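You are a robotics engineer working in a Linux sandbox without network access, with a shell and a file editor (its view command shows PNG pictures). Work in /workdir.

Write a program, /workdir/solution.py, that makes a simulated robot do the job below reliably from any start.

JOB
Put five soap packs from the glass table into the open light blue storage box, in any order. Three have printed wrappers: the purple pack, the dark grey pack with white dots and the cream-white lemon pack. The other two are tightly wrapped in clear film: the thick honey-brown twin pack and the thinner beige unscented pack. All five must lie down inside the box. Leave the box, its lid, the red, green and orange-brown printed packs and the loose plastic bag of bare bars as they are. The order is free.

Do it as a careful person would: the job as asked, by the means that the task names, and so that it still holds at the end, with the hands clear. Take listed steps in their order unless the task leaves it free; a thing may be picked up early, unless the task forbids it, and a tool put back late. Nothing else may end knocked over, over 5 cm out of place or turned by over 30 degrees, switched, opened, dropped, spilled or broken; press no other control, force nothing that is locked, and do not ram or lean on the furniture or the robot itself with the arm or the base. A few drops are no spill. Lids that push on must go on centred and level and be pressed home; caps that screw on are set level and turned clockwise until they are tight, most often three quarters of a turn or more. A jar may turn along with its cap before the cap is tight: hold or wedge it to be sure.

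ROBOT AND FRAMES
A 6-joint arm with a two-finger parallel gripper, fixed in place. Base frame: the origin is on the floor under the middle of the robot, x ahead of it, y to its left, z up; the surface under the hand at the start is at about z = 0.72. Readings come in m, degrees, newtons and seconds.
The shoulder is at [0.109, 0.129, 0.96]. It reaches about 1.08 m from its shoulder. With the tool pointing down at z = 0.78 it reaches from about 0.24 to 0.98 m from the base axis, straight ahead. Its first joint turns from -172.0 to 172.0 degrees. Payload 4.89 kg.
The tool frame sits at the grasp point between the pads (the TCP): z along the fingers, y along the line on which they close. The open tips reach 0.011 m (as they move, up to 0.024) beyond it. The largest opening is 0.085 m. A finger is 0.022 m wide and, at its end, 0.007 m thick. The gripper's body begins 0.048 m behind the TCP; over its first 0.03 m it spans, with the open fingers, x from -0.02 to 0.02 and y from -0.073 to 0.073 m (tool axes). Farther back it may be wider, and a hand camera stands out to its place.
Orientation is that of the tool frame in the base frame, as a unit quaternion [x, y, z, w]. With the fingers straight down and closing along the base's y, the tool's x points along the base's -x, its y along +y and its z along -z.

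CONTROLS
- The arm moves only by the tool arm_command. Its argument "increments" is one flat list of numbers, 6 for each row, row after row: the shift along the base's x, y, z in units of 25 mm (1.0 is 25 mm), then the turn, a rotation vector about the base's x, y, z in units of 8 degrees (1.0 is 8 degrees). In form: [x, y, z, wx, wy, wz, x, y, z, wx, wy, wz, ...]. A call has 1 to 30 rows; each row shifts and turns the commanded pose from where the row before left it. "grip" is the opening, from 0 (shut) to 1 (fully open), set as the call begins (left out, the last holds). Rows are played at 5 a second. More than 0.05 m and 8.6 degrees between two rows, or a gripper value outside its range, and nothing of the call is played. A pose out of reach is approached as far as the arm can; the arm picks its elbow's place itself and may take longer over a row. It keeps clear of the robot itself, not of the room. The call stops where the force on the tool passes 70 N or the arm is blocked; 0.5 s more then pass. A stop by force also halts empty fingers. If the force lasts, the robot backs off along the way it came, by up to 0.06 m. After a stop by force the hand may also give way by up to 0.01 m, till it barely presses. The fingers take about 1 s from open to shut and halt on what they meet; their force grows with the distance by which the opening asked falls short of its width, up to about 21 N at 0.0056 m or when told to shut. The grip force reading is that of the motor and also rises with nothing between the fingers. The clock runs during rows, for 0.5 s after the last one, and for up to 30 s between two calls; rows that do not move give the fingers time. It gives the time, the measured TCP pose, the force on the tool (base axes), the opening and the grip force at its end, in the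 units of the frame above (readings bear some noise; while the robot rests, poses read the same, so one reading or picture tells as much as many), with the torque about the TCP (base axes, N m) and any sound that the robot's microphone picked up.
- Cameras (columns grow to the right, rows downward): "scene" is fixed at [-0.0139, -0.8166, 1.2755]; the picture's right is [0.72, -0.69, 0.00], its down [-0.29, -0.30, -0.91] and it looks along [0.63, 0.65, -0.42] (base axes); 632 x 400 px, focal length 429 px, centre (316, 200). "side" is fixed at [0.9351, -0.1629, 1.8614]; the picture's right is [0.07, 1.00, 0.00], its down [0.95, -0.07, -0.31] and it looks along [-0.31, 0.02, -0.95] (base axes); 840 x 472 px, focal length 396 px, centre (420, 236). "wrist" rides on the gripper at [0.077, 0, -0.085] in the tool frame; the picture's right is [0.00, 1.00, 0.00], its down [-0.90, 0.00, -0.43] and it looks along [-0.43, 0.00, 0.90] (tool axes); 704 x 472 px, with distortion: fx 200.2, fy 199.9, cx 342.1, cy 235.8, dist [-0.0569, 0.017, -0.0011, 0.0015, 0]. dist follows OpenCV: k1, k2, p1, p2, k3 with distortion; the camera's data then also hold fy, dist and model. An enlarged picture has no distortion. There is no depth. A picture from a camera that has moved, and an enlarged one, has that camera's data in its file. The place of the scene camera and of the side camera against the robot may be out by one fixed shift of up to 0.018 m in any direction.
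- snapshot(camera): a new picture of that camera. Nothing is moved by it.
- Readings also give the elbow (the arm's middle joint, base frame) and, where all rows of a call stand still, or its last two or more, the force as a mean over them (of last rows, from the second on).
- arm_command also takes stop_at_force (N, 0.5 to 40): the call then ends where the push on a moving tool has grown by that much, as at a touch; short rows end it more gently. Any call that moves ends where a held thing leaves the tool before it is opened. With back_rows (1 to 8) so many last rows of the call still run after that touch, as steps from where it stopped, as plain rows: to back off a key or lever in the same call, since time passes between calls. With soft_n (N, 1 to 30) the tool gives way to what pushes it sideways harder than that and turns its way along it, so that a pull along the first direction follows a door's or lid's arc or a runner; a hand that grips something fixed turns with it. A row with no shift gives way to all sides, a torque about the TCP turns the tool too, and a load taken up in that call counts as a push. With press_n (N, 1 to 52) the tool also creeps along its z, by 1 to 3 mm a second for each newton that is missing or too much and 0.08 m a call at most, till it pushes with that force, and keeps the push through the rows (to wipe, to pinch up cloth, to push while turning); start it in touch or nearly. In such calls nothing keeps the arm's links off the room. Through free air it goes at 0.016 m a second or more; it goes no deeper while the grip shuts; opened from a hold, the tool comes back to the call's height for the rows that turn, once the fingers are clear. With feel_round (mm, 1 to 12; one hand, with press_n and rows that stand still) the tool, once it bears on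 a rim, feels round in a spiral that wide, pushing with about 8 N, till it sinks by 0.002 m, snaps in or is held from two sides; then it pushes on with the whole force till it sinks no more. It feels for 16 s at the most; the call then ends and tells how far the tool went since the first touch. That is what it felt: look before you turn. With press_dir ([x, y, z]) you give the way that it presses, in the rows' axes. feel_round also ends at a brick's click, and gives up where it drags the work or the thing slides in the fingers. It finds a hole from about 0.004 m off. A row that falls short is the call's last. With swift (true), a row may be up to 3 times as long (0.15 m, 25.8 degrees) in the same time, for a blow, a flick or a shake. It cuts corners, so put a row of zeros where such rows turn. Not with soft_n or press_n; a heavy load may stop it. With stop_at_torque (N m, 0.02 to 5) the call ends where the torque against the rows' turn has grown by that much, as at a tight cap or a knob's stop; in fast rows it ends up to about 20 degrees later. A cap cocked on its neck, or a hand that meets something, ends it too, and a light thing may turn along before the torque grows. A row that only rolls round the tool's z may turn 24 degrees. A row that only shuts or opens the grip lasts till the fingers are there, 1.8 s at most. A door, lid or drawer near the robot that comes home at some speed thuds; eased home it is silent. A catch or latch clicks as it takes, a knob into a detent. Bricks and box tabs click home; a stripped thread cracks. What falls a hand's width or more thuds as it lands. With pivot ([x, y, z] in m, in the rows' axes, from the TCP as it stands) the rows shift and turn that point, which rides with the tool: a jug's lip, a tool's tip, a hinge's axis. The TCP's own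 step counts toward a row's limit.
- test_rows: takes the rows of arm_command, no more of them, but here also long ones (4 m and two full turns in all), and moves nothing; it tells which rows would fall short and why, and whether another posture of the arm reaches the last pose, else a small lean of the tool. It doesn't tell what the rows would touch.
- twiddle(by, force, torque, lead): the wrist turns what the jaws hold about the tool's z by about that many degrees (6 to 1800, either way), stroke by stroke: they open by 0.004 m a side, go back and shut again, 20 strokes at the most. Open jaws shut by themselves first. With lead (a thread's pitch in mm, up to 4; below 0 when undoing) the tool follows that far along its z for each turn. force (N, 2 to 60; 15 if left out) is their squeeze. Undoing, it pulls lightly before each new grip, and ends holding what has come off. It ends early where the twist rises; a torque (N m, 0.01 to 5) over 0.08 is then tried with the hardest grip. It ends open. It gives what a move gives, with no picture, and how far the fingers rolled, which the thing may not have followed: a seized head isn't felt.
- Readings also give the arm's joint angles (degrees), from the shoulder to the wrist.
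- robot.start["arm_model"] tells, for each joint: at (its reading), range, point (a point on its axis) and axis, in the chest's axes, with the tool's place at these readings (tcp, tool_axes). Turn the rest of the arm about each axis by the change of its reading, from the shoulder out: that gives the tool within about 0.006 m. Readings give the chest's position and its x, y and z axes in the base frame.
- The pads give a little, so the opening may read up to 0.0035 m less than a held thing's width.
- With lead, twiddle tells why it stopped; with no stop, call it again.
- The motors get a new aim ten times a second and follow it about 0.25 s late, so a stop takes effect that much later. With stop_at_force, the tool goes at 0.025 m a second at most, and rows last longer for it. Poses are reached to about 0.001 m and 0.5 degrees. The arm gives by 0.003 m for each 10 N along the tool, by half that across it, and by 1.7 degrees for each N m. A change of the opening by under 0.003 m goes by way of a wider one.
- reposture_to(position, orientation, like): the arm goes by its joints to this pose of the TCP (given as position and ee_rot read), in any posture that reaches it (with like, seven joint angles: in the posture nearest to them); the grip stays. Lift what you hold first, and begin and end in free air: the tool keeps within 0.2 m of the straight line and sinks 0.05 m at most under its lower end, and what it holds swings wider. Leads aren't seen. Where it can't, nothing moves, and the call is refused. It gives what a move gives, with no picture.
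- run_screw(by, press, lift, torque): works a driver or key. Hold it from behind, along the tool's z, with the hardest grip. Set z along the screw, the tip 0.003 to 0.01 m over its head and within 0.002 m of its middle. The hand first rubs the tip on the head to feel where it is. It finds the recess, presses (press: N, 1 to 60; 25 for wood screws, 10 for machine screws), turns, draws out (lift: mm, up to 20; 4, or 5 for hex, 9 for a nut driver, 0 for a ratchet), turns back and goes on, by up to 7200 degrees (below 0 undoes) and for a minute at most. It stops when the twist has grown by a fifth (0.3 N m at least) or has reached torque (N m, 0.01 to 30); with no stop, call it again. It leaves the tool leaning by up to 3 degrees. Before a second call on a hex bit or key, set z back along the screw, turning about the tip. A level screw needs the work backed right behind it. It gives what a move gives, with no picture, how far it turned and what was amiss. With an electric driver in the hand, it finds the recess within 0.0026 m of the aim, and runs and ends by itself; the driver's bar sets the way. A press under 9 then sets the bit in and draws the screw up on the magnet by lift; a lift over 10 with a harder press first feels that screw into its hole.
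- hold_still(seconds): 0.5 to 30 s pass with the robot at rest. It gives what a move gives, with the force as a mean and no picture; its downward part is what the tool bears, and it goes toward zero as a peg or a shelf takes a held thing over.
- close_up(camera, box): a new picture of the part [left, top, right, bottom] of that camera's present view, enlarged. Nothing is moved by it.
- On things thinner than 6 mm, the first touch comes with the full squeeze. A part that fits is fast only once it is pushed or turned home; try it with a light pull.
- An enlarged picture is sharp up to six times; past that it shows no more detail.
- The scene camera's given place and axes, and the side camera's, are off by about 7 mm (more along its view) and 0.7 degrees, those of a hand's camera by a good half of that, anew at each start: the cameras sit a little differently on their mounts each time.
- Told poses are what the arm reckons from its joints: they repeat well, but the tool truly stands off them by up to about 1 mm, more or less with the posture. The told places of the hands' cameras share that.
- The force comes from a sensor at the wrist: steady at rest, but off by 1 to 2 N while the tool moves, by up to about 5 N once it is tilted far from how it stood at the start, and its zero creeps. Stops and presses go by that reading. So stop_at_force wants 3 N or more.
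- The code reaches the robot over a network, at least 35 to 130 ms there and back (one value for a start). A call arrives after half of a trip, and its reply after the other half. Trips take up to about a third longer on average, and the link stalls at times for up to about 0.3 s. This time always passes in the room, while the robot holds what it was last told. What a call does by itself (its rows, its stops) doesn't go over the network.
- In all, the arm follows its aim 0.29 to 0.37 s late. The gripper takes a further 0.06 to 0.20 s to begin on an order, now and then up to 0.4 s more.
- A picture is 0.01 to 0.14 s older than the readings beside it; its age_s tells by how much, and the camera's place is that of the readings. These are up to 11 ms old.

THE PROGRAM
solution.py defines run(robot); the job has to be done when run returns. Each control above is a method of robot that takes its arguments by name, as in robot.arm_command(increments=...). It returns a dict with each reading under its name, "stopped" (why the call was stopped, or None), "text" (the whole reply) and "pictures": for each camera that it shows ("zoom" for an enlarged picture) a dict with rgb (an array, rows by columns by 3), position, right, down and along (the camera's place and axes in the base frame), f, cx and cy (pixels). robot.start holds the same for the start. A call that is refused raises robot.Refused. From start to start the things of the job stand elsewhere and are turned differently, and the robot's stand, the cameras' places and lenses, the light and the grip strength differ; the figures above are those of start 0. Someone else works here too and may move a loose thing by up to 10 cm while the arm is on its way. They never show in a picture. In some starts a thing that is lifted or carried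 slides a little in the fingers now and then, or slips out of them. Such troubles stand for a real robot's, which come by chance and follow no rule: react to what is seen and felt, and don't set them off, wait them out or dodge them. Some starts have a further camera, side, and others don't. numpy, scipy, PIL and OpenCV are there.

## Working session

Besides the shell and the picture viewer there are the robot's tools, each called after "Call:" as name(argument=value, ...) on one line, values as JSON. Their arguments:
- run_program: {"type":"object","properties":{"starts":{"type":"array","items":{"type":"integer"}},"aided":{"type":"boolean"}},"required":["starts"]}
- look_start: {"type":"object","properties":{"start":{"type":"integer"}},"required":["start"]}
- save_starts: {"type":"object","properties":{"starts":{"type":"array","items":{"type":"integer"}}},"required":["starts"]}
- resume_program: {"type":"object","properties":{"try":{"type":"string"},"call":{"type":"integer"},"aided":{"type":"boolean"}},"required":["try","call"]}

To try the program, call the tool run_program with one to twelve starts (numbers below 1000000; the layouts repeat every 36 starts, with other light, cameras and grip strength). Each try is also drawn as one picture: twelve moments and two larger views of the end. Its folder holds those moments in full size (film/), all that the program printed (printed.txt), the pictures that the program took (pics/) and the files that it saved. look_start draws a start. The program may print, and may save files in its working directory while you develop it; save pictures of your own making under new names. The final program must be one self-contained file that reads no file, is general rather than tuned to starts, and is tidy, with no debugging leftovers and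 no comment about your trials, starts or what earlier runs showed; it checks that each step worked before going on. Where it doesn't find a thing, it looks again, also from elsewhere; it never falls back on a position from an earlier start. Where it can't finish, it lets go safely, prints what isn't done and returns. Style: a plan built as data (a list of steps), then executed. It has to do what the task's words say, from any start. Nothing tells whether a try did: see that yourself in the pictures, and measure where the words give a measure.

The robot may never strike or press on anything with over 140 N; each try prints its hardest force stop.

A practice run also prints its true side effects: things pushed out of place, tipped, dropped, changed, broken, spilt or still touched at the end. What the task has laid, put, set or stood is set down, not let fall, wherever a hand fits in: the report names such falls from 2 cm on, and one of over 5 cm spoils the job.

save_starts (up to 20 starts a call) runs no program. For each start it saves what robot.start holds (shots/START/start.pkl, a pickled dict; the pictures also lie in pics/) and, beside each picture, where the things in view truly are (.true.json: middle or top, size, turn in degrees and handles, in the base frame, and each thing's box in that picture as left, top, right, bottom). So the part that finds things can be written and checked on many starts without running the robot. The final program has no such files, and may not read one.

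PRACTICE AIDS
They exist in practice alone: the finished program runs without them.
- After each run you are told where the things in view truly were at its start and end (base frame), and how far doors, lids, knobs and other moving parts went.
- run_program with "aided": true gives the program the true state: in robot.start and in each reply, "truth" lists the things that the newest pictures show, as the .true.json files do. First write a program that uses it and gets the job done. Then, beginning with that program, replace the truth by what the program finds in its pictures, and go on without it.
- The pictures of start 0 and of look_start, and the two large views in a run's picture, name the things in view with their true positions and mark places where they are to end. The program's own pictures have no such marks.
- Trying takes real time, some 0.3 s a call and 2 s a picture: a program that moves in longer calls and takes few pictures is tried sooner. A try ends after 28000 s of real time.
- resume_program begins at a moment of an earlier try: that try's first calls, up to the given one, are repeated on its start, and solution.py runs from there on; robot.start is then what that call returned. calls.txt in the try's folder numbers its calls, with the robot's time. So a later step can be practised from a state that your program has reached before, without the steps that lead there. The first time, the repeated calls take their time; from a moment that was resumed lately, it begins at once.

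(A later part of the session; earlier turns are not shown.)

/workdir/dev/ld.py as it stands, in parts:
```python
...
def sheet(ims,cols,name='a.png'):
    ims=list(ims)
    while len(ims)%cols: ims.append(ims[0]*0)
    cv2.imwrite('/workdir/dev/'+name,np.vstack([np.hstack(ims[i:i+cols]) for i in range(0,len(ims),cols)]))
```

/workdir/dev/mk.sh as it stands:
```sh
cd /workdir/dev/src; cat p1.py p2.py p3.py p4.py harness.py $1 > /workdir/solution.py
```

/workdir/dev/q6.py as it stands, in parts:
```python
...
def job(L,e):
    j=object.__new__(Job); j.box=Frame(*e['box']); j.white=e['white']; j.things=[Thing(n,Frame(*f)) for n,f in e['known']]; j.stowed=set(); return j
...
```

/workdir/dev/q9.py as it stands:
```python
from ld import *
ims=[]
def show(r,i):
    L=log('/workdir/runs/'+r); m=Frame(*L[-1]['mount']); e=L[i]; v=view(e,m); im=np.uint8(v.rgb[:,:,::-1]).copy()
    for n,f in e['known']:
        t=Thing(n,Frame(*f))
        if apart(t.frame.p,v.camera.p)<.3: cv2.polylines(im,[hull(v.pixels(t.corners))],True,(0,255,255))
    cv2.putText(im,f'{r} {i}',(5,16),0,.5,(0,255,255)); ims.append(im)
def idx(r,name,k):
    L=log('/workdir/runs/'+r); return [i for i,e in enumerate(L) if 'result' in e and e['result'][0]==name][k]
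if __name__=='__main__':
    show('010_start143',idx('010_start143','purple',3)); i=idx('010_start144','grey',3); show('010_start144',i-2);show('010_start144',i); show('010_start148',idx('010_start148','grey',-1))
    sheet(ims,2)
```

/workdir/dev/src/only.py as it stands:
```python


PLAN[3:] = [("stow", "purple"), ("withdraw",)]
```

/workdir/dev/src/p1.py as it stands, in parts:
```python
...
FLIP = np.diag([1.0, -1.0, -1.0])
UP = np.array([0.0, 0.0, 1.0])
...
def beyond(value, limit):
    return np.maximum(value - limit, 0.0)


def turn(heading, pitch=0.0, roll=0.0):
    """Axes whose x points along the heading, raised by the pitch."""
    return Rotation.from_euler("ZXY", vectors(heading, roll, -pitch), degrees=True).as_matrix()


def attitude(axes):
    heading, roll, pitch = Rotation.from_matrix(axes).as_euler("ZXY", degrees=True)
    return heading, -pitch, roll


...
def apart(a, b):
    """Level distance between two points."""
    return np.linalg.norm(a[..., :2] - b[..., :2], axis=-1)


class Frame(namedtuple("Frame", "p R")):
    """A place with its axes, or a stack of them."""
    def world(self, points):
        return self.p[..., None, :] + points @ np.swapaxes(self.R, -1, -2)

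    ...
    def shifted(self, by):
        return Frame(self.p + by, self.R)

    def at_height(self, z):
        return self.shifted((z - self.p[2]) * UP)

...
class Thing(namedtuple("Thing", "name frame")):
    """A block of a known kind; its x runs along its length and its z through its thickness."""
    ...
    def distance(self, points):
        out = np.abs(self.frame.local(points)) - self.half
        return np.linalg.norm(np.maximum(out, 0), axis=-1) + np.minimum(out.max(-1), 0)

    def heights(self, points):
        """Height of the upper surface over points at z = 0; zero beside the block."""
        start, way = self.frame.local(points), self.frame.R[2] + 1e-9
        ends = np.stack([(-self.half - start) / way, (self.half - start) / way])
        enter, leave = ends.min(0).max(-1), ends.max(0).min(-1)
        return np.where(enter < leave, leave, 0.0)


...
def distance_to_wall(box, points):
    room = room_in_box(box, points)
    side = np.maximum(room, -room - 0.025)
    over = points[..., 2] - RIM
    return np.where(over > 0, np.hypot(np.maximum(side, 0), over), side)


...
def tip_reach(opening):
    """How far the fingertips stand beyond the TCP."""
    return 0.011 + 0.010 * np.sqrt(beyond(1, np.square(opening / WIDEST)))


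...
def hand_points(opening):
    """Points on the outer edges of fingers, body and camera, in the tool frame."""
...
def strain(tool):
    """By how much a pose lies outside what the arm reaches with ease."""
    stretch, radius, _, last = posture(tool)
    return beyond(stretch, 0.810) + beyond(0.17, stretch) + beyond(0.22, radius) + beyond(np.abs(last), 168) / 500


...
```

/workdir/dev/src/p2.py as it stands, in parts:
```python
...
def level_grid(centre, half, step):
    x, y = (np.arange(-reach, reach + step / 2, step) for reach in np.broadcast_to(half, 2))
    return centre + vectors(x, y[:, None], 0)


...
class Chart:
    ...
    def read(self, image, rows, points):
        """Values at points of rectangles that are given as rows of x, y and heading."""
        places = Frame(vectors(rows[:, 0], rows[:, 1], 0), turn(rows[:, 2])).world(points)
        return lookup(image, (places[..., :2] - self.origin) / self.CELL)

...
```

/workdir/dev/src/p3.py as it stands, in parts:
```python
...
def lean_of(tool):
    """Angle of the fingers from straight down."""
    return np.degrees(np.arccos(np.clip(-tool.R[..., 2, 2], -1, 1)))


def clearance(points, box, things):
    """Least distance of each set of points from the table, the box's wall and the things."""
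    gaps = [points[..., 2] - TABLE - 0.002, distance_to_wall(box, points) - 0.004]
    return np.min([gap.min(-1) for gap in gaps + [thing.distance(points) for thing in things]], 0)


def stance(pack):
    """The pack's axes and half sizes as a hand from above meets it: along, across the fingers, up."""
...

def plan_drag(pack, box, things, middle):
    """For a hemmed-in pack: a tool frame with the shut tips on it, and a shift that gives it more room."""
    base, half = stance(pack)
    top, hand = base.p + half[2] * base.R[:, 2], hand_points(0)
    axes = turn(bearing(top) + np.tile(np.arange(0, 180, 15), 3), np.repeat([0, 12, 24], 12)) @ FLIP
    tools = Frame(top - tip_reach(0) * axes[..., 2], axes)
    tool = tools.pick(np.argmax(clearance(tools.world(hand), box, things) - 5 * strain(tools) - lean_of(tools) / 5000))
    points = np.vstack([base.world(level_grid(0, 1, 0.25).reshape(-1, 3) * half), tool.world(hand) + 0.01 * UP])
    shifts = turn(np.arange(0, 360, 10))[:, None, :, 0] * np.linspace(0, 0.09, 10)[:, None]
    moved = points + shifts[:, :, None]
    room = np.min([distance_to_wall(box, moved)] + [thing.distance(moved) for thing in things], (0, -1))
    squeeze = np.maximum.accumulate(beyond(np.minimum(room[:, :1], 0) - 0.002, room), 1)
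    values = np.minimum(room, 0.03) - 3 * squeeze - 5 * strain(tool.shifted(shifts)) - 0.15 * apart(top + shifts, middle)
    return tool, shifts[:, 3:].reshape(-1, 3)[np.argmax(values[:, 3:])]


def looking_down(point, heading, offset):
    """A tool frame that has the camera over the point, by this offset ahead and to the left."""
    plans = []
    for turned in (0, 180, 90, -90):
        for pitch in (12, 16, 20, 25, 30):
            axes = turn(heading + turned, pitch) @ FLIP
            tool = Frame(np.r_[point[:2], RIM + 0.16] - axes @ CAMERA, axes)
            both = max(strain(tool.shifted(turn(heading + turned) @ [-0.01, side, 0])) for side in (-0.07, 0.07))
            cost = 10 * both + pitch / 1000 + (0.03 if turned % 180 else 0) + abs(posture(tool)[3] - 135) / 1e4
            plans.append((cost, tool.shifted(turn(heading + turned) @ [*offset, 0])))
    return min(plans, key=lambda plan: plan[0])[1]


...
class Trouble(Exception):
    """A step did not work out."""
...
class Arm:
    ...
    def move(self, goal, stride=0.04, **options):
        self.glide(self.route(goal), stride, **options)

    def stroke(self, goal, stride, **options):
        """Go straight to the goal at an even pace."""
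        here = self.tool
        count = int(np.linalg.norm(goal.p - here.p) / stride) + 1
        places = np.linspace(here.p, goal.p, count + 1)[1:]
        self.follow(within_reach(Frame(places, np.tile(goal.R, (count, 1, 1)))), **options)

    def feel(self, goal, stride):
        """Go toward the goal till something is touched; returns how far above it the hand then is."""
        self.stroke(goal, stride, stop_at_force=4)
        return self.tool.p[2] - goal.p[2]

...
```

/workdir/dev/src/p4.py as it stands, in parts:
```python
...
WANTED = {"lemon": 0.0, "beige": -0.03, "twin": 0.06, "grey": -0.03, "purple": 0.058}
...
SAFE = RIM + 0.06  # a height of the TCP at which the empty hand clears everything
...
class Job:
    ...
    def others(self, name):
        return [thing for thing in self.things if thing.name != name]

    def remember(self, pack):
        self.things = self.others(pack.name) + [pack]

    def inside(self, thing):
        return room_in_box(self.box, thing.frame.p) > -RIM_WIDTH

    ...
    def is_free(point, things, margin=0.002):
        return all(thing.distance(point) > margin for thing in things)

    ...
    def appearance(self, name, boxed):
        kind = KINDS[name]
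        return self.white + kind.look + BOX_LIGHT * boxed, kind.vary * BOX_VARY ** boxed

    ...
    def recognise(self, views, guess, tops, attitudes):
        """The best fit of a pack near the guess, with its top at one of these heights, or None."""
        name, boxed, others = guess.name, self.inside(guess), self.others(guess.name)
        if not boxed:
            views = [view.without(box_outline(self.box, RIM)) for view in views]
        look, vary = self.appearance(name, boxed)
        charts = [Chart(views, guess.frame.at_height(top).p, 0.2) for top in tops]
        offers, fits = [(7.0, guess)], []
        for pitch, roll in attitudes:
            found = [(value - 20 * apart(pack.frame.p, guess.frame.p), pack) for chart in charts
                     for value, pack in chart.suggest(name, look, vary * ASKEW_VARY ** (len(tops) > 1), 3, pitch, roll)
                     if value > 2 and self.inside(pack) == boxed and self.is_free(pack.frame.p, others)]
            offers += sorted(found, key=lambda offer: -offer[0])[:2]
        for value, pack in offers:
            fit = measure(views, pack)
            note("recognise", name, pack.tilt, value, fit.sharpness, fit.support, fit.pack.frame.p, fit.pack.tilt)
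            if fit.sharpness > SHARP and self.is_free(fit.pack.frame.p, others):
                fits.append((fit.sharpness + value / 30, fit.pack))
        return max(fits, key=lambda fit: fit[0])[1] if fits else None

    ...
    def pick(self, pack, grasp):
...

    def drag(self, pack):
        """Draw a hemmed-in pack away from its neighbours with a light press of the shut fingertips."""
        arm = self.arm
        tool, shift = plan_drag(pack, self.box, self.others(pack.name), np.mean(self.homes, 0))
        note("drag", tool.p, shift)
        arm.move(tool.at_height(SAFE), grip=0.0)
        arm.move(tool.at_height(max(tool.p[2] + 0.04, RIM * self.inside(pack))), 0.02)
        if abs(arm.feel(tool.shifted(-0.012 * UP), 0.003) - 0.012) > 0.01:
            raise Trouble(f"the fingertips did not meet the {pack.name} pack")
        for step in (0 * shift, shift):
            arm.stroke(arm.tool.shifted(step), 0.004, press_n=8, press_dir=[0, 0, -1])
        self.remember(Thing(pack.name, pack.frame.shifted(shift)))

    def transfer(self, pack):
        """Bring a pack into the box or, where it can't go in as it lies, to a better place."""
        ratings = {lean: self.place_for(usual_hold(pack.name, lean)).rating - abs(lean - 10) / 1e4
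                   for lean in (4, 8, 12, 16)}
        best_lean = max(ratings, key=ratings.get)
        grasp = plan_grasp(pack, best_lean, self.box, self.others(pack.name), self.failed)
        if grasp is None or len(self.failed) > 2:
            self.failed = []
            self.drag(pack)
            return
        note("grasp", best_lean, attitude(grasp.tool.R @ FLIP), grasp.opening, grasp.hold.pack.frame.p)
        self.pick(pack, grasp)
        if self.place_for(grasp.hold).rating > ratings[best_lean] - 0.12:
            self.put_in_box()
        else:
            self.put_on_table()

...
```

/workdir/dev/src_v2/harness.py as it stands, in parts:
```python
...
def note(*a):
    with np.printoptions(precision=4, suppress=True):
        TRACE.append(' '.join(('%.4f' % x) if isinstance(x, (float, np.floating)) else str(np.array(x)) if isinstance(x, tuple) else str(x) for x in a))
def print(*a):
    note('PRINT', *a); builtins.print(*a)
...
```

```bash
cd /workdir/dev/src; python - <<'E'
def sub(f,a,b):
    s=open(f).read(); assert s.count(a)==1,(f,a,s.count(a)); open(f,'w').write(s.replace(a,b))
sub('p3.py','''    room = np.min([distance_to_wall(box, moved)] + [thing.distance(moved) for thing in things], (0, -1))
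    squeeze = np.maximum.accumulate(beyond(np.minimum(room[:, :1], 0) - 0.002, room), 1)
    values = np.minimum(room, 0.03) - 3 * squeeze - 5 * strain(tool.shifted(shifts)) - 0.15 * apart(top + shifts, middle)
''','''    gaps = np.min([distance_to_wall(box, moved)] + [thing.distance(moved) for thing in things], -1)
    squeeze = np.maximum.accumulate(beyond(np.minimum(gaps[..., :1], 0) - 0.002, gaps).sum(0), 1)
    faults = squeeze + strain(tool.shifted(shifts))
    values = np.minimum(gaps.min(0), 0.03) - 8 * faults - 0.15 * apart(top + shifts, middle)
''')
sub('p4.py','''        tool, shift = plan_drag(pack, self.box, self.others(pack.name), np.mean(self.homes, 0))
''','''        middle = self.box.p if self.inside(pack) else np.mean(self.homes, 0)
        tool, shift = plan_drag(pack, self.box, self.others(pack.name), middle)
''')
E
sh ../mk.sh drop.py; cd ..; python - <<'E'
from q6 import *
L=log('/workdir/runs/010_start143')
homes=[Frame(*f).p for n,f in L[8]['known'] if n in WANTED]
for n in ('purple','grey'):
  e=[e for e in L if 'result' in e and e['result'][0]==n][-1]
  j=job(L,e); p=Thing(n,Frame(*e['result'][2]))
  t,s=plan_drag(p,j.box,j.others(n),j.box.p if j.inside(p) else np.mean(homes,0)); print(t.p,attitude(t.R@FLIP),s)
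E
```

```text
[ 0.842 -0.443  0.786] (np.float64(-14.552988123316284), np.float64(-0.0), np.float64(0.0)) [-0.047  0.017  0.   ]
[ 1.006 -0.197  0.835] (np.float64(18.500901131976203), np.float64(24.0), np.float64(0.0)) [ 0.01  -0.028  0.   ]
```

Call:
run_program(starts=[143,144,148,147,149,150], aided=true)

```text
start 143: the program ran to its end; ended at 687 s after 323 calls; force stops 0; side effects: soap clear was dropped, not set down; soap pack was let fall 15 cm into its place; picture: runs/012_start143/film.png
truly, at the start (base frame, m): twin soap pack middle [0.532, -0.401, 0.751], turned 37.0 degrees; storage box middle [1.003, -0.18, 0.795], turned -65.0 degrees; soap pack middle [0.78, 0.159, 0.735], turned -19.0 degrees; soap pack middle [0.564, 0.008, 0.736], turned -101.0 degrees; soap pack middle [0.683, -0.217, 0.737], turned 91.0 degrees; soap pack middle [0.671, -0.608, 0.734], turned -18.0 degrees
truly, at the end (base frame, m): twin soap pack middle [0.974, -0.127, 0.789], turned -154.0 degrees; storage box middle [1.009, -0.204, 0.795], turned -67.0 degrees; soap pack middle [1.007, -0.202, 0.738], turned -154.0 degrees; soap pack middle [1.037, -0.275, 0.774], turned -141.0 degrees; soap pack middle [1.007, -0.205, 0.77], turned -142.0 degrees; soap pack middle [0.984, -0.193, 0.801], turned 25.0 degrees; soap pack middle [0.748, -0.138, 0.737], turned -66.0 degrees; soap pack middle [0.829, -0.083, 0.742], turned -77.0 degrees; blue box left latch middle [0.947, -0.061, 0.831], turned to 167.9 degrees (shut 0.0, open 168.0); soap pack middle [0.777, -0.255, 0.735], turned -85.0 degrees; soap pack middle [0.845, -0.225, 0.737], turned -89.0 degrees
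truly, parts that move: blue box left latch turns from 0 (shut) to 168 (open) degrees: 168 at the start, 167.9 to 168 on the way, 167.9 at the end; lid carry handle turns from 0 (shut) to 90 (open) degrees: -0 at the start, -0 to -0 on the way, -0 at the end
Trouble: the lemon pack slipped out of the fingers.
Trouble: the beige pack is no longer where it was measured.
DEV drop beige 0.062
Trouble: dropped on purpose.
DEV drop twin 0.106
Trouble: dropped on purpose.
DEV drop purple 0.338
Trouble: dropped on purpose.
Step stow failed: the purple pack was not found.
All five packs lie in the box.

start 144: the program ran to its end; ended at 532 s after 276 calls; force stops 0; side effects: soap lemon was dropped, not set down; soap clear was dropped, not set down; soap rose was dropped, not set down; soap pack was let fall 14 cm into its place; soap pack was let fall 17 cm into its place; soap pack was let fall 8 cm into its place; picture: runs/012_start144/film.png
truly, at the start (base frame, m): twin soap pack middle [0.579, -0.454, 0.751], turned 91.0 degrees; storage box middle [0.903, -0.18, 0.795], turned -65.0 degrees; soap pack middle [0.644, 0.168, 0.735], turned 111.0 degrees; soap pack middle [0.346, -0.076, 0.736], turned 68.0 degrees; soap pack middle [0.553, -0.28, 0.737], turned -21.0 degrees; soap pack middle [0.409, -0.456, 0.734], turned -169.0 degrees; soap pack middle [0.648, -0.138, 0.737], turned -66.0 degrees; soap pack middle [0.676, -0.255, 0.735], turned -86.0 degrees
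truly, at the end (base frame, m): twin soap pack middle [0.935, -0.187, 0.788], turned -145.0 degrees; storage box middle [0.92, -0.175, 0.795], turned -59.0 degrees; soap pack middle [0.884, -0.108, 0.773], turned 47.0 degrees; soap pack middle [0.889, -0.125, 0.804], turned -148.0 degrees; soap pack middle [0.923, -0.172, 0.74], turned 28.0 degrees; soap pack middle [0.893, -0.172, 0.834], turned -147.0 degrees; blue box left latch middle [0.839, -0.042, 0.831], turned to 167.9 degrees (shut 0.0, open 168.0); soap pack middle [0.648, -0.138, 0.737], turned -66.0 degrees; soap pack middle [0.724, -0.053, 0.742], turned -79.0 degrees; soap pack middle [0.732, -0.178, 0.737], turned -80.0 degrees; soap pack middle [0.676, -0.255, 0.735], turned -86.0 degrees; soap pack middle [0.882, -0.113, 0.74], turned 31.0 degrees; soap pack middle [0.752, -0.378, 0.74], turned -101.0 degrees
truly, parts that move: blue box left latch turns from 0 (shut) to 168 (open) degrees: 168 at the start, 167.9 to 168 on the way, 167.9 at the end; lid carry handle turns from 0 (shut) to 90 (open) degrees: -0 at the start, -0 to -0 on the way, -0 at the end; blue box right latch turns from 0 (shut) to 168 (open) degrees: 168 at the start, 168 to 168 on the way, 168 at the end
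DEV drop lemon 0.077
Trouble: dropped on purpose.
DEV drop beige 0.004
Trouble: dropped on purpose.
Trouble: the twin pack slipped out of the fingers.
DEV drop twin 0.137
Trouble: dropped on purpose.
Trouble: the fingers did not close on the twin pack.
Trouble: the twin pack met something on its way into the box.
Trouble: the grey pack slipped out of the fingers.
DEV drop grey 0.14
Trouble: dropped on purpose.
DEV drop purple 0.061
Trouble: dropped on purpose.
All five packs lie in the box.

start 148: the program ran to its end; ended at 1051 s after 488 calls; force stops 0; side effects: soap twin was dropped, not set down; twin soap pack was let fall 10 cm into its place; picture: runs/012_start148/film.png
truly, at the start (base frame, m): twin soap pack middle [0.391, -0.258, 0.751], turned 135.0 degrees; storage box middle [0.865, -0.553, 0.795], turned -110.0 degrees; soap pack middle [0.721, -0.012, 0.735], turned -176.0 degrees; soap pack middle [0.499, -0.015, 0.736], turned 34.0 degrees; soap pack middle [0.612, -0.354, 0.737], turned 46.0 degrees; soap pack middle [0.309, -0.367, 0.734], turned 61.0 degrees; soap pack middle [0.714, -0.343, 0.737], turned -111.0 degrees
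truly, at the end (base frame, m): twin soap pack middle [0.892, -0.483, 0.825], turned 40.0 degrees; storage box middle [0.887, -0.561, 0.795], turned -107.0 degrees; soap pack middle [0.886, -0.58, 0.738], turned -15.0 degrees; soap pack middle [0.867, -0.595, 0.783], turned -15.0 degrees; soap pack middle [0.895, -0.543, 0.765], turned -18.0 degrees; soap pack middle [0.87, -0.559, 0.813], turned 160.0 degrees; soap pack middle [0.714, -0.343, 0.737], turned -111.0 degrees; soap pack middle [0.652, -0.446, 0.734], turned -131.0 degrees; soap pack middle [0.72, -0.472, 0.737], turned -135.0 degrees; soap pack middle [0.81, -0.362, 0.742], turned -121.0 degrees; soap pack middle [0.636, -0.575, 0.74], turned -144.0 degrees; blue box left latch middle [0.932, -0.412, 0.831], turned to 167.9 degrees (shut 0.0, open 168.0)
truly, parts that move: blue box left latch turns from 0 (shut) to 168 (open) degrees: 168 at the start, 167.9 to 168 on the way, 167.9 at the end; blue box right latch turns from 0 (shut) to 168 (open) degrees: 168 at the start, 167.8 to 168 on the way, 167.8 at the end; lid carry handle turns from 0 (shut) to 90 (open) degrees: -0 at the start, -0 to -0 on the way, -0 at the end
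DEV drop lemon 0.172
Trouble: dropped on purpose.
DEV drop beige 0.121
Trouble: dropped on purpose.
Trouble: the beige pack is no longer where it was measured.
DEV drop twin 0.071
Trouble: dropped on purpose.
Trouble: the fingertips did not meet the twin pack.
Trouble: the fingertips did not meet the twin pack.
Trouble: the fingertips did not meet the twin pack.
Trouble: the fingertips did not meet the twin pack.
Trouble: the fingertips did not meet the twin pack.
Trouble: the fingertips did not meet the twin pack.
Trouble: the fingertips did not meet the twin pack.
Trouble: the fingertips did not meet the twin pack.
Trouble: the fingertips did not meet the twin pack.
Step stow failed: the twin pack could not be laid in the box.
DEV drop purple 0.245
Trouble: dropped on purpose.
Trouble: the fingertips did not meet the twin pack.
Trouble: the fingertips did not meet the twin pack.
Trouble: the fingertips did not meet the twin pack.
Trouble: the fingertips did not meet the twin pack.
Trouble: the fingertips did not meet the twin pack.
Trouble: the fingertips did not meet the twin pack.
Trouble: the fingertips did not meet the twin pack.
Trouble: the fingertips did not meet the twin pack.
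Trouble: the fingertips did not meet the twin pack.
Trouble: the fingertips did not meet the twin pack.
Step review failed: the twin pack could not be laid in the box.
Not done, not lying in the box: twin.

start 147: the program ran to its end; ended at 708 s after 314 calls; force stops 1, the hardest at 70 N; side effects: twin soap pack was let fall 2 cm into its place; soap pack was let fall 4 cm into its place; picture: runs/012_start147/film.png
truly, at the start (base frame, m): twin soap pack middle [0.692, -0.537, 0.751], turned -97.0 degrees; storage box middle [1.003, -0.18, 0.795], turned -65.0 degrees; soap pack middle [0.826, 0.091, 0.735], turned 115.0 degrees; soap pack middle [0.635, -0.058, 0.736], turned 79.0 degrees; soap pack middle [0.683, -0.217, 0.737], turned 91.0 degrees; soap pack middle [0.527, -0.586, 0.734], turned 87.0 degrees
truly, at the end (base frame, m): twin soap pack middle [1.063, -0.258, 0.766], turned 35.0 degrees; storage box middle [1.037, -0.209, 0.803], turned -59.0 degrees; soap pack middle [1.012, -0.166, 0.777], turned 32.0 degrees; soap pack middle [1.012, -0.178, 0.843], turned 28.0 degrees; soap pack middle [1.012, -0.168, 0.809], turned 33.0 degrees; soap pack middle [1.051, -0.252, 0.81], turned 36.0 degrees; soap pack middle [0.748, -0.138, 0.737], turned -66.0 degrees; soap pack middle [0.827, -0.084, 0.742], turned -74.0 degrees; blue box left latch middle [0.955, -0.074, 0.828], turned to 167.9 degrees (shut 0.0, open 168.0); soap pack middle [0.776, -0.255, 0.734], turned -86.0 degrees; soap pack middle [0.845, -0.225, 0.737], turned -89.0 degrees
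truly, parts that move: blue box left latch turns from 0 (shut) to 168 (open) degrees: 168 at the start, 167.9 to 168 on the way, 167.9 at the end; blue box right latch turns from 0 (shut) to 168 (open) degrees: 168 at the start, 167.1 to 168 on the way, 167.1 at the end; lid carry handle turns from 0 (shut) to 90 (open) degrees: -0 at the start, -0 to -0 on the way, -0 at the end
Trouble: the lemon pack is no longer where it was measured.
DEV drop lemon 0.213
Trouble: dropped on purpose.
Trouble: the arm was stopped: stopped in row 8: the force on the tool passed its limit at 70 N (the readings are from after the stop); the commanded pose is now the measured one.
Trouble: the lemon pack met something on its way into the box.
DEV drop beige 0.168
Trouble: dropped on purpose.
DEV drop twin 0.201
Trouble: dropped on purpose.
Trouble: the fingers did not close on the twin pack.
DEV drop grey 0.121
Trouble: dropped on purpose.
All five packs lie in the box.

start 149: the program ran to its end; ended at 404 s after 213 calls; force stops 0; side effects: soap blue was dropped, not set down; soap clear was dropped, not set down; soap pack was let fall 6 cm into its place; soap pack was let fall 15 cm into its place; picture: runs/012_start149/film.png
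truly, at the start (base frame, m): twin soap pack middle [0.731, -0.387, 0.751], turned -23.0 degrees; storage box middle [1.003, -0.18, 0.795], turned -65.0 degrees; soap pack middle [0.822, 0.226, 0.735], turned 176.0 degrees; soap pack middle [0.484, -0.231, 0.736], turned 132.0 degrees; soap pack middle [0.683, -0.217, 0.737], turned 91.0 degrees; soap pack middle [0.491, -0.445, 0.734], turned -121.0 degrees
truly, at the end (base frame, m): twin soap pack middle [0.974, -0.123, 0.789], turned 25.0 degrees; storage box middle [1.003, -0.18, 0.795], turned -65.0 degrees; soap pack middle [1.003, -0.179, 0.738], turned 25.0 degrees; soap pack middle [0.989, -0.183, 0.804], turned 25.0 degrees; soap pack middle [1.012, -0.198, 0.773], turned 32.0 degrees; soap pack middle [0.977, -0.122, 0.834], turned -156.0 degrees; soap pack middle [0.747, -0.132, 0.737], turned -69.0 degrees; blue box left latch middle [0.937, -0.039, 0.831], turned to 168.0 degrees (shut 0.0, open 168.0); soap pack middle [0.829, -0.083, 0.742], turned -77.0 degrees; soap pack middle [0.771, -0.243, 0.735], turned -81.0 degrees; soap pack middle [0.845, -0.225, 0.737], turned -89.0 degrees
truly, parts that move: blue box left latch turns from 0 (shut) to 168 (open) degrees: 168 at the start, 168 to 168 on the way, 168 at the end; blue box right latch turns from 0 (shut) to 168 (open) degrees: 168 at the start, 168 to 168 on the way, 168 at the end; lid carry handle turns from 0 (shut) to 90 (open) degrees: -0 at the start, -0 to -0 on the way, -0 at the end
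DEV drop lemon 0.294
Trouble: dropped on purpose.
DEV drop beige 0.019
Trouble: dropped on purpose.
DEV drop twin 0.29
Trouble: dropped on purpose.
Trouble: the fingers did not close on the twin pack.
DEV drop grey 0.073
Trouble: dropped on purpose.
DEV drop purple 0.244
Trouble: dropped on purpose.
All five packs lie in the box.

start 150: the program ran to its end; ended at 777 s after 360 calls; force stops 0; side effects: soap twin was dropped, not set down; twin soap pack was let fall 16 cm into its place; picture: runs/012_start150/film.png
truly, at the start (base frame, m): twin soap pack middle [0.572, -0.451, 0.751], turned 104.0 degrees; storage box middle [0.903, -0.23, 0.795], turned -65.0 degrees; soap pack middle [0.467, -0.204, 0.735], turned 73.0 degrees; soap pack middle [0.315, -0.161, 0.736], turned 29.0 degrees; soap pack middle [0.583, -0.268, 0.737], turned 91.0 degrees; soap pack middle [0.332, -0.343, 0.734], turned -136.0 degrees
truly, at the end (base frame, m): twin soap pack middle [0.9, -0.202, 0.77], turned 24.0 degrees; storage box middle [0.905, -0.228, 0.795], turned -66.0 degrees; soap pack middle [0.914, -0.252, 0.738], turned 25.0 degrees; soap pack middle [0.915, -0.256, 0.804], turned -155.0 degrees; soap pack middle [0.932, -0.277, 0.775], turned 25.0 degrees; soap pack middle [0.91, -0.251, 0.834], turned 25.0 degrees; blue box left latch middle [0.842, -0.086, 0.831], turned to 167.9 degrees (shut 0.0, open 168.0); soap pack middle [0.648, -0.186, 0.737], turned -68.0 degrees; soap pack middle [0.729, -0.134, 0.742], turned -77.0 degrees; soap pack middle [0.653, -0.309, 0.735], turned -82.0 degrees; soap pack middle [0.745, -0.275, 0.737], turned -89.0 degrees; soap pack middle [0.873, -0.152, 0.74], turned 23.0 degrees; soap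 pack middle [0.755, -0.405, 0.74], turned -100.0 degrees
truly, parts that move: blue box left latch turns from 0 (shut) to 168 (open) degrees: 168 at the start, 167.9 to 168 on the way, 167.9 at the end; blue box right latch turns from 0 (shut) to 168 (open) degrees: 168 at the start, 167.9 to 168 on the way, 167.9 at the end; lid carry handle turns from 0 (shut) to 90 (open) degrees: -0 at the start, -0 to -0 on the way, -0 at the end
Trouble: the lemon pack is no longer where it was measured.
DEV drop lemon 0.322
Trouble: dropped on purpose.
DEV drop beige 0.163
Trouble: dropped on purpose.
DEV drop twin 0.017
Trouble: dropped on purpose.
Trouble: the fingertips did not meet the twin pack.
Trouble: the fingertips did not meet the twin pack.
Trouble: the fingertips did not meet the twin pack.
Trouble: the fingertips did not meet the twin pack.
Trouble: the fingertips did not meet the twin pack.
Trouble: the fingertips did not meet the twin pack.
Trouble: the fingertips did not meet the twin pack.
Trouble: the fingertips did not meet the twin pack.
Trouble: the fingertips did not meet the twin pack.
Step stow failed: the twin pack could not be laid in the box.
DEV drop grey 0.178
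Trouble: dropped on purpose.
DEV drop purple 0.334
Trouble: dropped on purpose.
All five packs lie in the box.
```

```bash
cd /workdir/runs; grep -n -B14 -A10 "passed its limit at 70" 012_start147/trace.txt | cut -c1-150 | head -60
```

```text
91-recognise lemon 90.0000 6.1432 0.2154 0.3948 [ 0.7099 -0.1897  0.773 ] 90.0000
92-recognise lemon 90.0000 3.9200 0.2256 0.3229 [ 0.7866 -0.1727  0.775 ] 90.0000
93-recognise lemon 90.0000 3.6281 0.2109 0.3775 [ 0.7947 -0.1749  0.825 ] 90.0000
94-recognise lemon 40.0000 3.9616 0.1820 0.2507 [ 0.7268 -0.1946  0.8054] 40.0000
95-recognise lemon 40.0000 -0.2947 0.3033 0.3320 [ 0.7044 -0.2113  0.7613] 20.8784
96-recognise lemon 40.0000 3.9616 0.0000 20.4844 [ 0.8388 -0.3319  0.989 ] 31.7102
97-recognise lemon 40.0000 -0.2947 0.2049 0.3751 [ 0.7144 -0.1872  0.7804] 40.0000
98-recognise lemon 40.0000 3.7792 0.5741 0.5004 [ 0.9102 -0.0399  0.7398] 3.2734
99-recognise lemon 40.0000 2.7472 0.0000 15.7240 [ 0.8359 -0.3004  0.9825] 45.2753
100-recognise lemon 40.0000 3.7792 0.4220 0.4446 [ 0.9114 -0.0412  0.7554] 40.0000
101-recognise lemon 40.0000 2.7472 0.0000 8.5174 [ 0.819  -0.2873  0.9943] 57.6422
102-EXAMINE lemon [[ 0.9109 -0.0401  0.735 ]] 0.0000 TRUTH [([0.912, -0.042, 0.735], 180)]
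103-drag [ 0.9109 -0.0401  0.771 ] [-0.0156  0.0886  0.    ]
104-   [62] t=132.1 rows 23 [0.9109, -0.0403, 0.9293] F [0.3, -0.1, 0.6] w 0.0000 j6 51.0000 
105:   [63] t=134.2 rows 9 [0.9106, -0.0393, 0.8459] F [-0.5, 0.1, 0.1] w 0.0000 j6 50.9000 stopped in row 8: the force on the tool passed its limit a
106:PRINT Trouble: the arm was stopped: stopped in row 8: the force on the tool passed its limit at 70 N (the readings are from after the stop); the c
107-   [64] t=136.3 rows 7 [0.9106, -0.0385, 0.9302] F [-0.2, 0.5, 0.2] w 0.0000 j6 51.0000 
108-   [65] t=141.7 rows 23 [0.8484, -0.1149, 0.9298] F [-0.5, 0.6, 0.6] w 0.0852 j6 157.0000 
109-   [66] picture 24 examine
110-   [67] t=143.6 rows 5 [0.8382, 0.0249, 0.9311] F [-0.7, 0.0, 0.4] w 0.0852 j6 167.3000 
111-   [68] picture 25 examine
112-recognise lemon 0.0000 7.0000 0.4429 0.5875 [ 0.9114 -0.0405  0.735 ] 0.0000
113-recognise lemon 0.0000 8.9078 0.4460 0.5867 [ 0.9115 -0.0405  0.735 ] 0.0000
114-   [69] t=145.7 rows 4 [0.9129, -0.0406, 0.9304] F [-0.8, 1.4, 0.1] w 0.0852 j6 163.6000 
115-   [70] picture 26 examine
116-   [71] t=147.5 rows 5 [0.7741, -0.0492, 0.9313] F [-0.6, 0.9, 0.1] w 0.0852 j6 160.2000 
```

```bash
cd /workdir/runs; for r in 148 150; do echo == $r; grep -n -m1 -B9 "did not meet" 012_start$r/trace.txt | cut -c1-170; done; echo == 143;  grep -n "EXAMINE purple\|PRINT" 012_start143/trace.txt | cut -c1-170 | tail -12
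```

```text
== 148
329-recognise twin 40.0000 7.9024 0.3907 1.1926 [ 0.8941 -0.4758  0.7915] 40.0000
330-recognise twin 40.0000 7.8185 0.3392 1.0692 [ 0.8882 -0.4747  0.7665] 40.0000
331-recognise twin 40.0000 7.9024 0.4033 1.1765 [ 0.895  -0.4771  0.7915] 40.0000
332-recognise twin 40.0000 7.8185 0.3593 1.0786 [ 0.8889 -0.476   0.7665] 40.0000
333-EXAMINE twin [[ 0.8903 -0.4863  0.8181]] 65.6541 TRUTH [([0.891, -0.485, 0.825], 99)]
334-drag [ 0.9026 -0.4696  0.8927] [-0.0308 -0.0846  0.    ]
335-   [182] t=415.6 rows 6 [0.9029, -0.47, 0.9299] F [0.3, 0.0, -0.9] w 0.0000 j6 140.7000 
336-   [183] t=416.7 rows 2 [0.9028, -0.47, 0.9328] F [0.6, -0.6, -1.8] w 0.0000 j6 140.1000 
337-   [184] t=419.4 rows 18 [0.9029, -0.47, 0.9111] F [1.2, -0.8, -0.4] w 0.0000 j6 140.1000 stopped in row 11: the force on the tool changed by as much as was asked; th
338:PRINT Trouble: the fingertips did not meet the twin pack.
== 150
230-recognise twin 40.0000 11.3521 0.5507 1.3309 [ 0.8985 -0.2004  0.7665] 40.0000
231-recognise twin 40.0000 7.6988 0.5403 1.1789 [ 0.8972 -0.2018  0.7771] 37.4349
232-recognise twin 40.0000 11.3521 0.6042 1.3474 [ 0.899  -0.2015  0.7665] 40.0000
233-recognise twin 40.0000 7.6988 0.6017 1.1199 [ 0.8987 -0.2018  0.7687] 41.3718
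234-EXAMINE twin [[ 0.899  -0.2015  0.7665]] 40.0000 TRUTH [([0.899, -0.201, 0.771], 46)]
235-drag [ 0.8889 -0.1872  0.8108] [-0.0383  0.0321  0.    ]
236-   [155] t=325.7 rows 8 [0.8893, -0.1866, 0.93] F [-0.3, 0.1, -0.3] w 0.0000 j6 92.6000 
237-   [156] t=327.4 rows 5 [0.8881, -0.1875, 0.8704] F [0.2, -0.3, 0.5] w 0.0000 j6 92.0000 
238-   [157] t=331.1 rows 24 [0.8884, -0.1874, 0.8297] F [-0.4, 0.3, 0.9] w 0.0000 j6 92.5000 stopped in row 16: the force on the tool changed by as much as was asked; th
239:PRINT Trouble: the fingertips did not meet the twin pack.
== 143
130:PRINT Trouble: dropped on purpose.
163:PRINT DEV drop twin 0.1060
165:PRINT Trouble: dropped on purpose.
248:EXAMINE purple [[ 0.6722 -0.6061  0.7345]] 0.0000 TRUTH [([0.671, -0.608, 0.734], 0), ([0.777, -0.255, 0.735], 0)]
259:PRINT DEV drop purple 0.3380
261:PRINT Trouble: dropped on purpose.
269:EXAMINE purple [[ 0.8119 -0.5101  0.7921]] 6.6088 TRUTH [([0.811, -0.512, 0.793], 0), ([0.777, -0.255, 0.735], 0)]
314:EXAMINE purple None None TRUTH [([0.999, -0.202, 0.805], 4), ([0.777, -0.255, 0.735], 0)]
349:EXAMINE purple None None TRUTH [([0.999, -0.202, 0.805], 4), ([0.777, -0.255, 0.735], 0)]
368:PRINT Step stow failed: the purple pack was not found.
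572:EXAMINE purple [[ 0.9844 -0.1907  0.8045]] 0.0000 TRUTH [([0.984, -0.193, 0.801], 0), ([0.777, -0.255, 0.735], 0)]
575:PRINT All five packs lie in the box.
```

```bash
cd /workdir/runs; sed -n '270,320p' 012_start143/trace.txt | cut -c1-130; sed -n '368,575p' 012_start143/trace.txt | grep "EXAMINE\|grasp\|place\|drag" | cut -c1-150; cd ../dev; python - <<'E'
from q9 import *
r='012_start143'; i=idx(r,'purple',2)
for k in (i-3,i-2,i-1,i): show(r,k)
sheet(ims,2)
E
```

```text
grasp 16 [-0.8566 17.0378  6.5271] 0.0840 [ 0.0015 -0.      0.0126]
   [181] t=346.5 rows 5 [0.8063, -0.5179, 0.9295] F [0.1, 0.9, 0.8] w 0.0851 j6 135.3000 
   [182] t=348.2 rows 5 [0.807, -0.517, 0.8581] F [0.6, 0.6, 0.7] w 0.0851 j6 134.8000 
   [183] picture 54 pick
low purple 0.8796 [ 0.0007  0.0004 -0.    ]
   [184] t=349.8 rows 3 [0.807, -0.5151, 0.8388] F [0.2, -0.1, 0.2] w 0.0851 j6 135.5000 
   [185] t=352.4 rows 9 [0.8069, -0.5112, 0.8033] F [-0.6, 0.2, 0.5] w 0.0851 j6 135.6000 
   [186] t=354.6 rows 1 [0.8062, -0.5114, 0.8037] F [0.0, 0.1, 0.1] w 0.0640 j6 135.5000 
   [187] t=356.1 rows 3 [0.8066, -0.5115, 0.841] F [-0.5, 0.6, -1.7] w 0.0640 j6 135.5000 
   [188] t=359.9 rows 15 [1.0008, -0.2367, 0.9283] F [-0.1, -0.3, -1.3] w 0.0627 j6 130.6000 
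   [189] picture 55 put_in_box
box 0.7031 [ 0.0017 -0.0004  0.    ]
place -0.1523 [-0.0207 -0.057   0.8513] [25.0962 21.5942 -0.087 ] 0.8204
   [190] t=361.3 rows 2 [1.0007, -0.2353, 0.9285] F [-0.6, 0.1, -1.6] w 0.0627 j6 130.6000 
   [191] t=364.2 rows 11 [1.0093, -0.2387, 0.8766] F [-0.8, 0.8, -1.3] w 0.0627 j6 131.2000 
   [192] t=368.2 rows 25 [1.0096, -0.2387, 0.8415] F [-0.3, 0.4, -0.9] w 0.0627 j6 130.7000 stopped in row 17: the force on the to
lower -0.0098 stopped in row 17: the force on the tool changed by as much as was asked; the commanded pose now lies on the row's l
   [193] t=369.8 rows 3 [1.0096, -0.2387, 0.8416] F [-0.3, 0.4, 0.8] w 0.0688 j6 130.7000 
   [194] t=371.9 rows 7 [0.9988, -0.2367, 0.93] F [0.0, 0.1, -0.2] w 0.0688 j6 130.5000 
   [195] t=373.3 rows 3 [1.0052, -0.3007, 0.9173] F [-0.3, 0.7, 0.8] w 0.0848 j6 127.3000 
   [196] picture 56 examine
   [197] t=375.2 rows 5 [0.9671, -0.1812, 0.9186] F [-0.4, 0.2, 0.9] w 0.0848 j6 133.3000 
   [198] picture 57 examine
recognise purple 0.0000 7.0000 0.5065 0.9405 [ 1.0167 -0.2259  0.8554] 11.0127
recognise purple 0.0000 10.2395 0.6150 0.8307 [ 0.9962 -0.1983  0.8187] 23.1990
   [199] t=377.5 rows 4 [1.0369, -0.2096, 0.9173] F [-0.6, 0.1, 0.6] w 0.0848 j6 133.6000 
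   [200] picture 58 examine
   [201] t=379.3 rows 5 [0.9336, -0.274, 0.9186] F [0.2, 0.9, 0.3] w 0.0848 j6 126.3000 
   [202] picture 59 examine
recognise purple 23.1990 7.0000 0.8651 0.9926 [ 0.9991 -0.2001  0.8036] 3.7178
recognise purple 0.0000 13.9096 0.8771 0.8469 [ 0.9992 -0.2001  0.8034] 3.9889
recognise purple 0.0000 12.4433 0.5868 0.6556 [ 1.0008 -0.1983  0.8177] 20.3493
recognise purple 90.0000 12.0273 0.8602 0.7601 [ 0.9995 -0.1993  0.8043] 5.7426
recognise purple 90.0000 6.8606 0.4192 0.6104 [ 1.0101 -0.1966  0.8342] 61.5402
recognise purple 90.0000 12.1575 0.7954 0.9243 [ 0.9992 -0.1997  0.8043] 5.3331
recognise purple 90.0000 11.4305 0.2150 0.3325 [ 0.9948 -0.2092  0.825 ] 90.0000
recognise purple 40.0000 13.7233 0.8731 0.8904 [ 0.9991 -0.2002  0.8039] 3.7153
recognise purple 40.0000 12.5508 0.6387 0.6774 [ 0.9983 -0.2005  0.8129] 18.4356
recognise purple 40.0000 13.7233 0.8704 0.8865 [ 0.9992 -0.2001  0.8036] 3.7907
recognise purple 40.0000 12.5508 0.8802 0.6755 [ 0.9991 -0.2     0.8034] 3.7606
recognise purple 40.0000 13.8804 0.8735 0.8889 [ 0.9992 -0.2001  0.8035] 3.8957
recognise purple 40.0000 12.1113 0.6690 0.6830 [ 1.     -0.199   0.8108] 11.2420
recognise purple 40.0000 13.8804 0.8811 0.9034 [ 0.9992 -0.2004  0.8048] 6.3025
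recognise purple 40.0000 12.1113 0.8169 0.6793 [ 0.9996 -0.2001  0.8079] 18.3194
EXAMINE purple None None TRUTH [([0.999, -0.202, 0.805], 4), ([0.777, -0.255, 0.735], 0)]
   [203] t=394.4 rows 14 [0.523, -0.1292, 1.0798] F [-0.5, -0.2, 0.4] w 0.0848 j6 124.1000 
   [204] picture 60 locate
   [205] t=397.6 rows 12 [0.4232, -0.4777, 1.0796] F [0.0, 0.8, 0.9] w 0.0848 j6 65.4000 
   [206] picture 61 locate
   [207] t=403.6 rows 25 [0.7147, -0.1831, 1.1006] F [0.0, 0.9, -0.3] w 0.0848 j6 -8.7000 
   [208] picture 62 locate
EXAMINE twin [[ 0.9761 -0.112   0.7833]] 2.0866 TRUTH [([0.976, -0.115, 0.789], 90)]
EXAMINE twin [[ 0.9765 -0.1137  0.7855]] 0.0000 TRUTH [([0.976, -0.115, 0.789], 90)]
EXAMINE grey [[ 1.0321 -0.2344  0.7755]] 90.0000 TRUTH [([1.041, -0.255, 0.786], 43)]
drag [ 1.0236 -0.2346  0.8227] [ 0.0052 -0.0295  0.    ]
EXAMINE grey [[ 1.0431 -0.2568  0.7755]] 90.0000 TRUTH [([1.049, -0.28, 0.786], 42)]
drag [ 1.0346 -0.2568  0.8227] [-0.026 -0.015  0.   ]
EXAMINE grey [[ 1.0378 -0.2607  0.7876]] 89.2999 TRUTH [([1.046, -0.286, 0.786], 41)]
drag [ 1.026  -0.2627  0.8345] [-0.0257  0.0306  0.    ]
EXAMINE grey [[ 1.0409 -0.2707  0.7697]] 15.3534 TRUTH [([1.037, -0.275, 0.774], 0)]
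EXAMINE grey [[ 1.0411 -0.2707  0.7685]] 14.5229 TRUTH [([1.037, -0.275, 0.774], 0)]
EXAMINE purple [[ 0.9844 -0.1907  0.8045]] 0.0000 TRUTH [([0.984, -0.193, 0.801], 0), ([0.777, -0.255, 0.735], 0)]
```

View /workdir/dev/a.png

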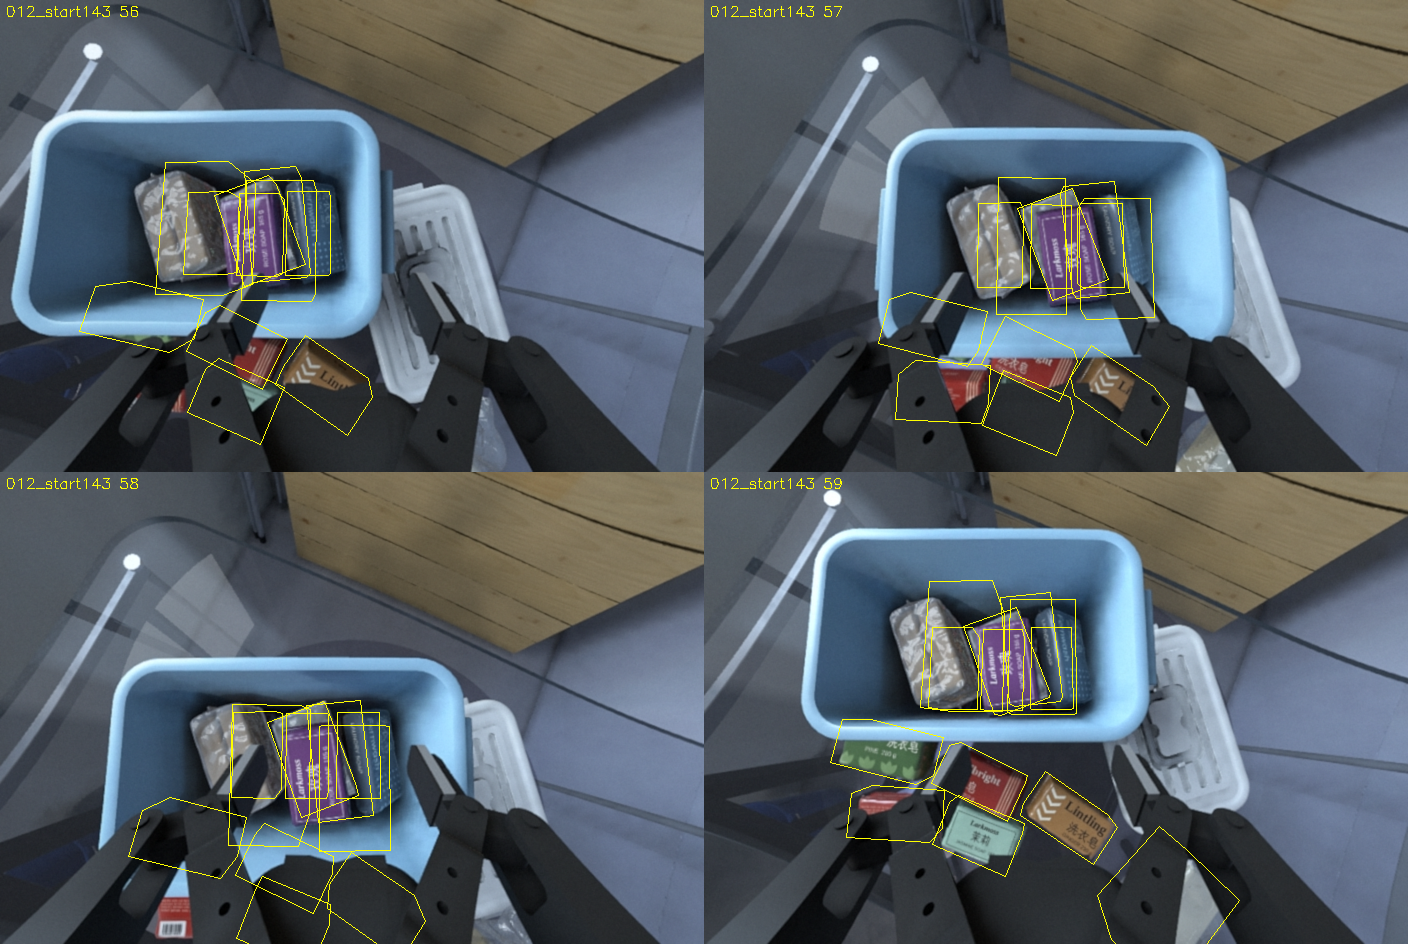

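```bash
cd /workdir/dev/src; python - <<'E'
def sub(f,a,b):
    s=open(f).read(); assert s.count(a)==1,(f,a,s.count(a)); open(f,'w').write(s.replace(a,b))
s=open('p3.py').read()
a=s.index('def plan_drag'); b=s.index('def looking_down')
s=s[:a]+'''def plan_touch(pack, box, things):
    """A tool frame that has the shut tips on top of a pack and can be reached from above, or None."""
    top = pack.frame.at_height(pack.heights(pack.frame.p * (1, 1, 0))).p
    axes = turn(np.tile(np.arange(0, 360, 15), 4), np.repeat([0, 12, 24, 36], 24)) @ FLIP
    tools = Frame(top - tip_reach(0) * axes[..., 2], axes)
    hands = tools.world(hand_points(0))
    room = np.min([clearance(hands + rise * UP, box, things) for rise in np.arange(0, 0.12, 0.02)], 0)
    values = np.minimum(room, 0.015) - 5 * strain(tools) - lean_of(tools) / 5000
    return tools.pick(np.argmax(values)) if values.max() > -0.005 else None


def plan_drag(pack, tool, box, things, middle):
    """A level shift toward the middle that gives a hemmed-in pack more room and pushes nothing."""
    base, half = stance(pack)
    points = np.vstack([base.world(level_grid(0, 1, 0.25).reshape(-1, 3) * half), tool.world(hand_points(0))])
    shifts = turn(np.arange(0, 360, 10))[:, None, :, 0] * np.linspace(0, 0.09, 10)[:, None]
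    moved = points + shifts[:, :, None]
    gaps = np.min([distance_to_wall(box, moved)] + [thing.distance(moved) for thing in things], -1)
    squeeze = np.maximum.accumulate(beyond(np.minimum(gaps[..., :1], 0) - 0.002, gaps).sum(0), 1)
    faults = squeeze + strain(tool.shifted(shifts))
    values = np.minimum(gaps.min(0), 0.03) - 8 * faults - 0.15 * apart(base.p + shifts, middle)
    return shifts[:, 3:].reshape(-1, 3)[np.argmax(values[:, 3:])]


'''+s[b:]
open('p3.py','w').write(s)
s=open('p4.py').read()
a=s.index('    def drag(self'); b=s.index('    def transfer(self')
s=s[:a]+'''    def drag(self, pack):
        """Draw a hemmed-in pack away from its neighbours with a light press of the shut fingertips."""
        arm, others = self.arm, self.others(pack.name)
        tool = plan_touch(pack, self.box, others)
        if tool is None:
            raise Trouble(f"there is no room for the fingers at the {pack.name} pack")
        shift = plan_drag(pack, tool, self.box, others, self.box.p if self.inside(pack) else np.mean(self.homes, 0))
        note("drag", tool.p, attitude(tool.R @ FLIP), shift)
        arm.move(tool.at_height(max(SAFE, tool.p[2] + 0.03)), grip=0.0)
        if not 0.003 < arm.feel(tool.shifted(-0.02 * UP), 0.004) < 0.045:
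            raise Trouble(f"the fingertips did not meet the {pack.name} pack")
        for step in (0 * shift, shift):
            arm.stroke(arm.tool.shifted(step), 0.004, press_n=8, press_dir=[0, 0, -1], soft_n=12)
        self.remember(Thing(pack.name, pack.frame.shifted(shift)))

'''+s[b:]
open('p4.py','w').write(s)
sub('p4.py','''        look, vary = self.appearance(name, boxed)
        charts =''','''        look, vary = self.appearance(name, boxed)
        charts =''')
sub('p4.py','''                     if value > 2 and self.inside(pack) == boxed and self.is_free(pack.frame.p, others)]''',
'''                     if value > 2 and self.inside(pack) == boxed and self.is_free(pack.frame.p, others)]''')
E
sed -n '/def recognise/,/def examine/p' p4.py; grep -n "DEV drop lemon" -A8 /workdir/runs/012_start147/trace.txt | cut -c1-120
```

```text
    def recognise(self, views, guess, tops, attitudes):
        """The best fit of a pack near the guess, with its top at one of these heights, or None."""
        name, boxed, others = guess.name, self.inside(guess), self.others(guess.name)
        if not boxed:
            views = [view.without(box_outline(self.box, RIM)) for view in views]
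        look, vary = self.appearance(name, boxed)
        charts = [Chart(views, guess.frame.at_height(top).p, 0.2) for top in tops]
        offers, fits = [(7.0, guess)], []
        for pitch, roll in attitudes:
            found = [(value - 20 * apart(pack.frame.p, guess.frame.p), pack) for chart in charts
                     for value, pack in chart.suggest(name, look, vary * ASKEW_VARY ** (len(tops) > 1), 3, pitch, roll)
                     if value > 2 and self.inside(pack) == boxed and self.is_free(pack.frame.p, others)]
            offers += sorted(found, key=lambda offer: -offer[0])[:2]
        for value, pack in offers:
            fit = measure(views, pack)
            note("recognise", name, pack.tilt, value, fit.sharpness, fit.support, fit.pack.frame.p, fit.pack.tilt)
            if fit.sharpness > SHARP and self.is_free(fit.pack.frame.p, others):
                fits.append((fit.sharpness + value / 30, fit.pack))
        return max(fits, key=lambda fit: fit[0])[1] if fits else None

    def examine(self, guess):
65:PRINT DEV drop lemon 0.2130
66-   [47] t=100.9 rows 3 [0.8797, -0.0045, 0.9271] F [-1.0, 0.8, 0.1] w 0.0852 j6 97.2000 
67-PRINT Trouble: dropped on purpose.
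68-   [48] t=102.3 rows 3 [0.8797, -0.0045, 0.9271] F [-0.8, 1.3, 0.2] w 0.0852 j6 97.2000 
69-   [49] t=103.4 rows 2 [0.8797, -0.0045, 0.9304] F [-0.7, 0.6, 0.2] w 0.0852 j6 97.2000 
70-   [50] t=105.1 rows 4 [0.9244, -0.0895, 0.9301] F [-1.3, 0.4, 0.3] w 0.0852 j6 91.4000 
71-   [51] picture 18 examine
72-   [52] t=107.0 rows 5 [0.7922, -0.0422, 0.9306] F [-1.0, 0.0, 0.8] w 0.0852 j6 91.6000 
73-   [53] picture 19 examine
```

```bash
cd /workdir/dev/src; printf '\n\nPLAN[3:] = [("stow", "lemon"), ("withdraw",)]\n' > only.py; sh ../mk.sh only.py
```

```text
(no output)
```

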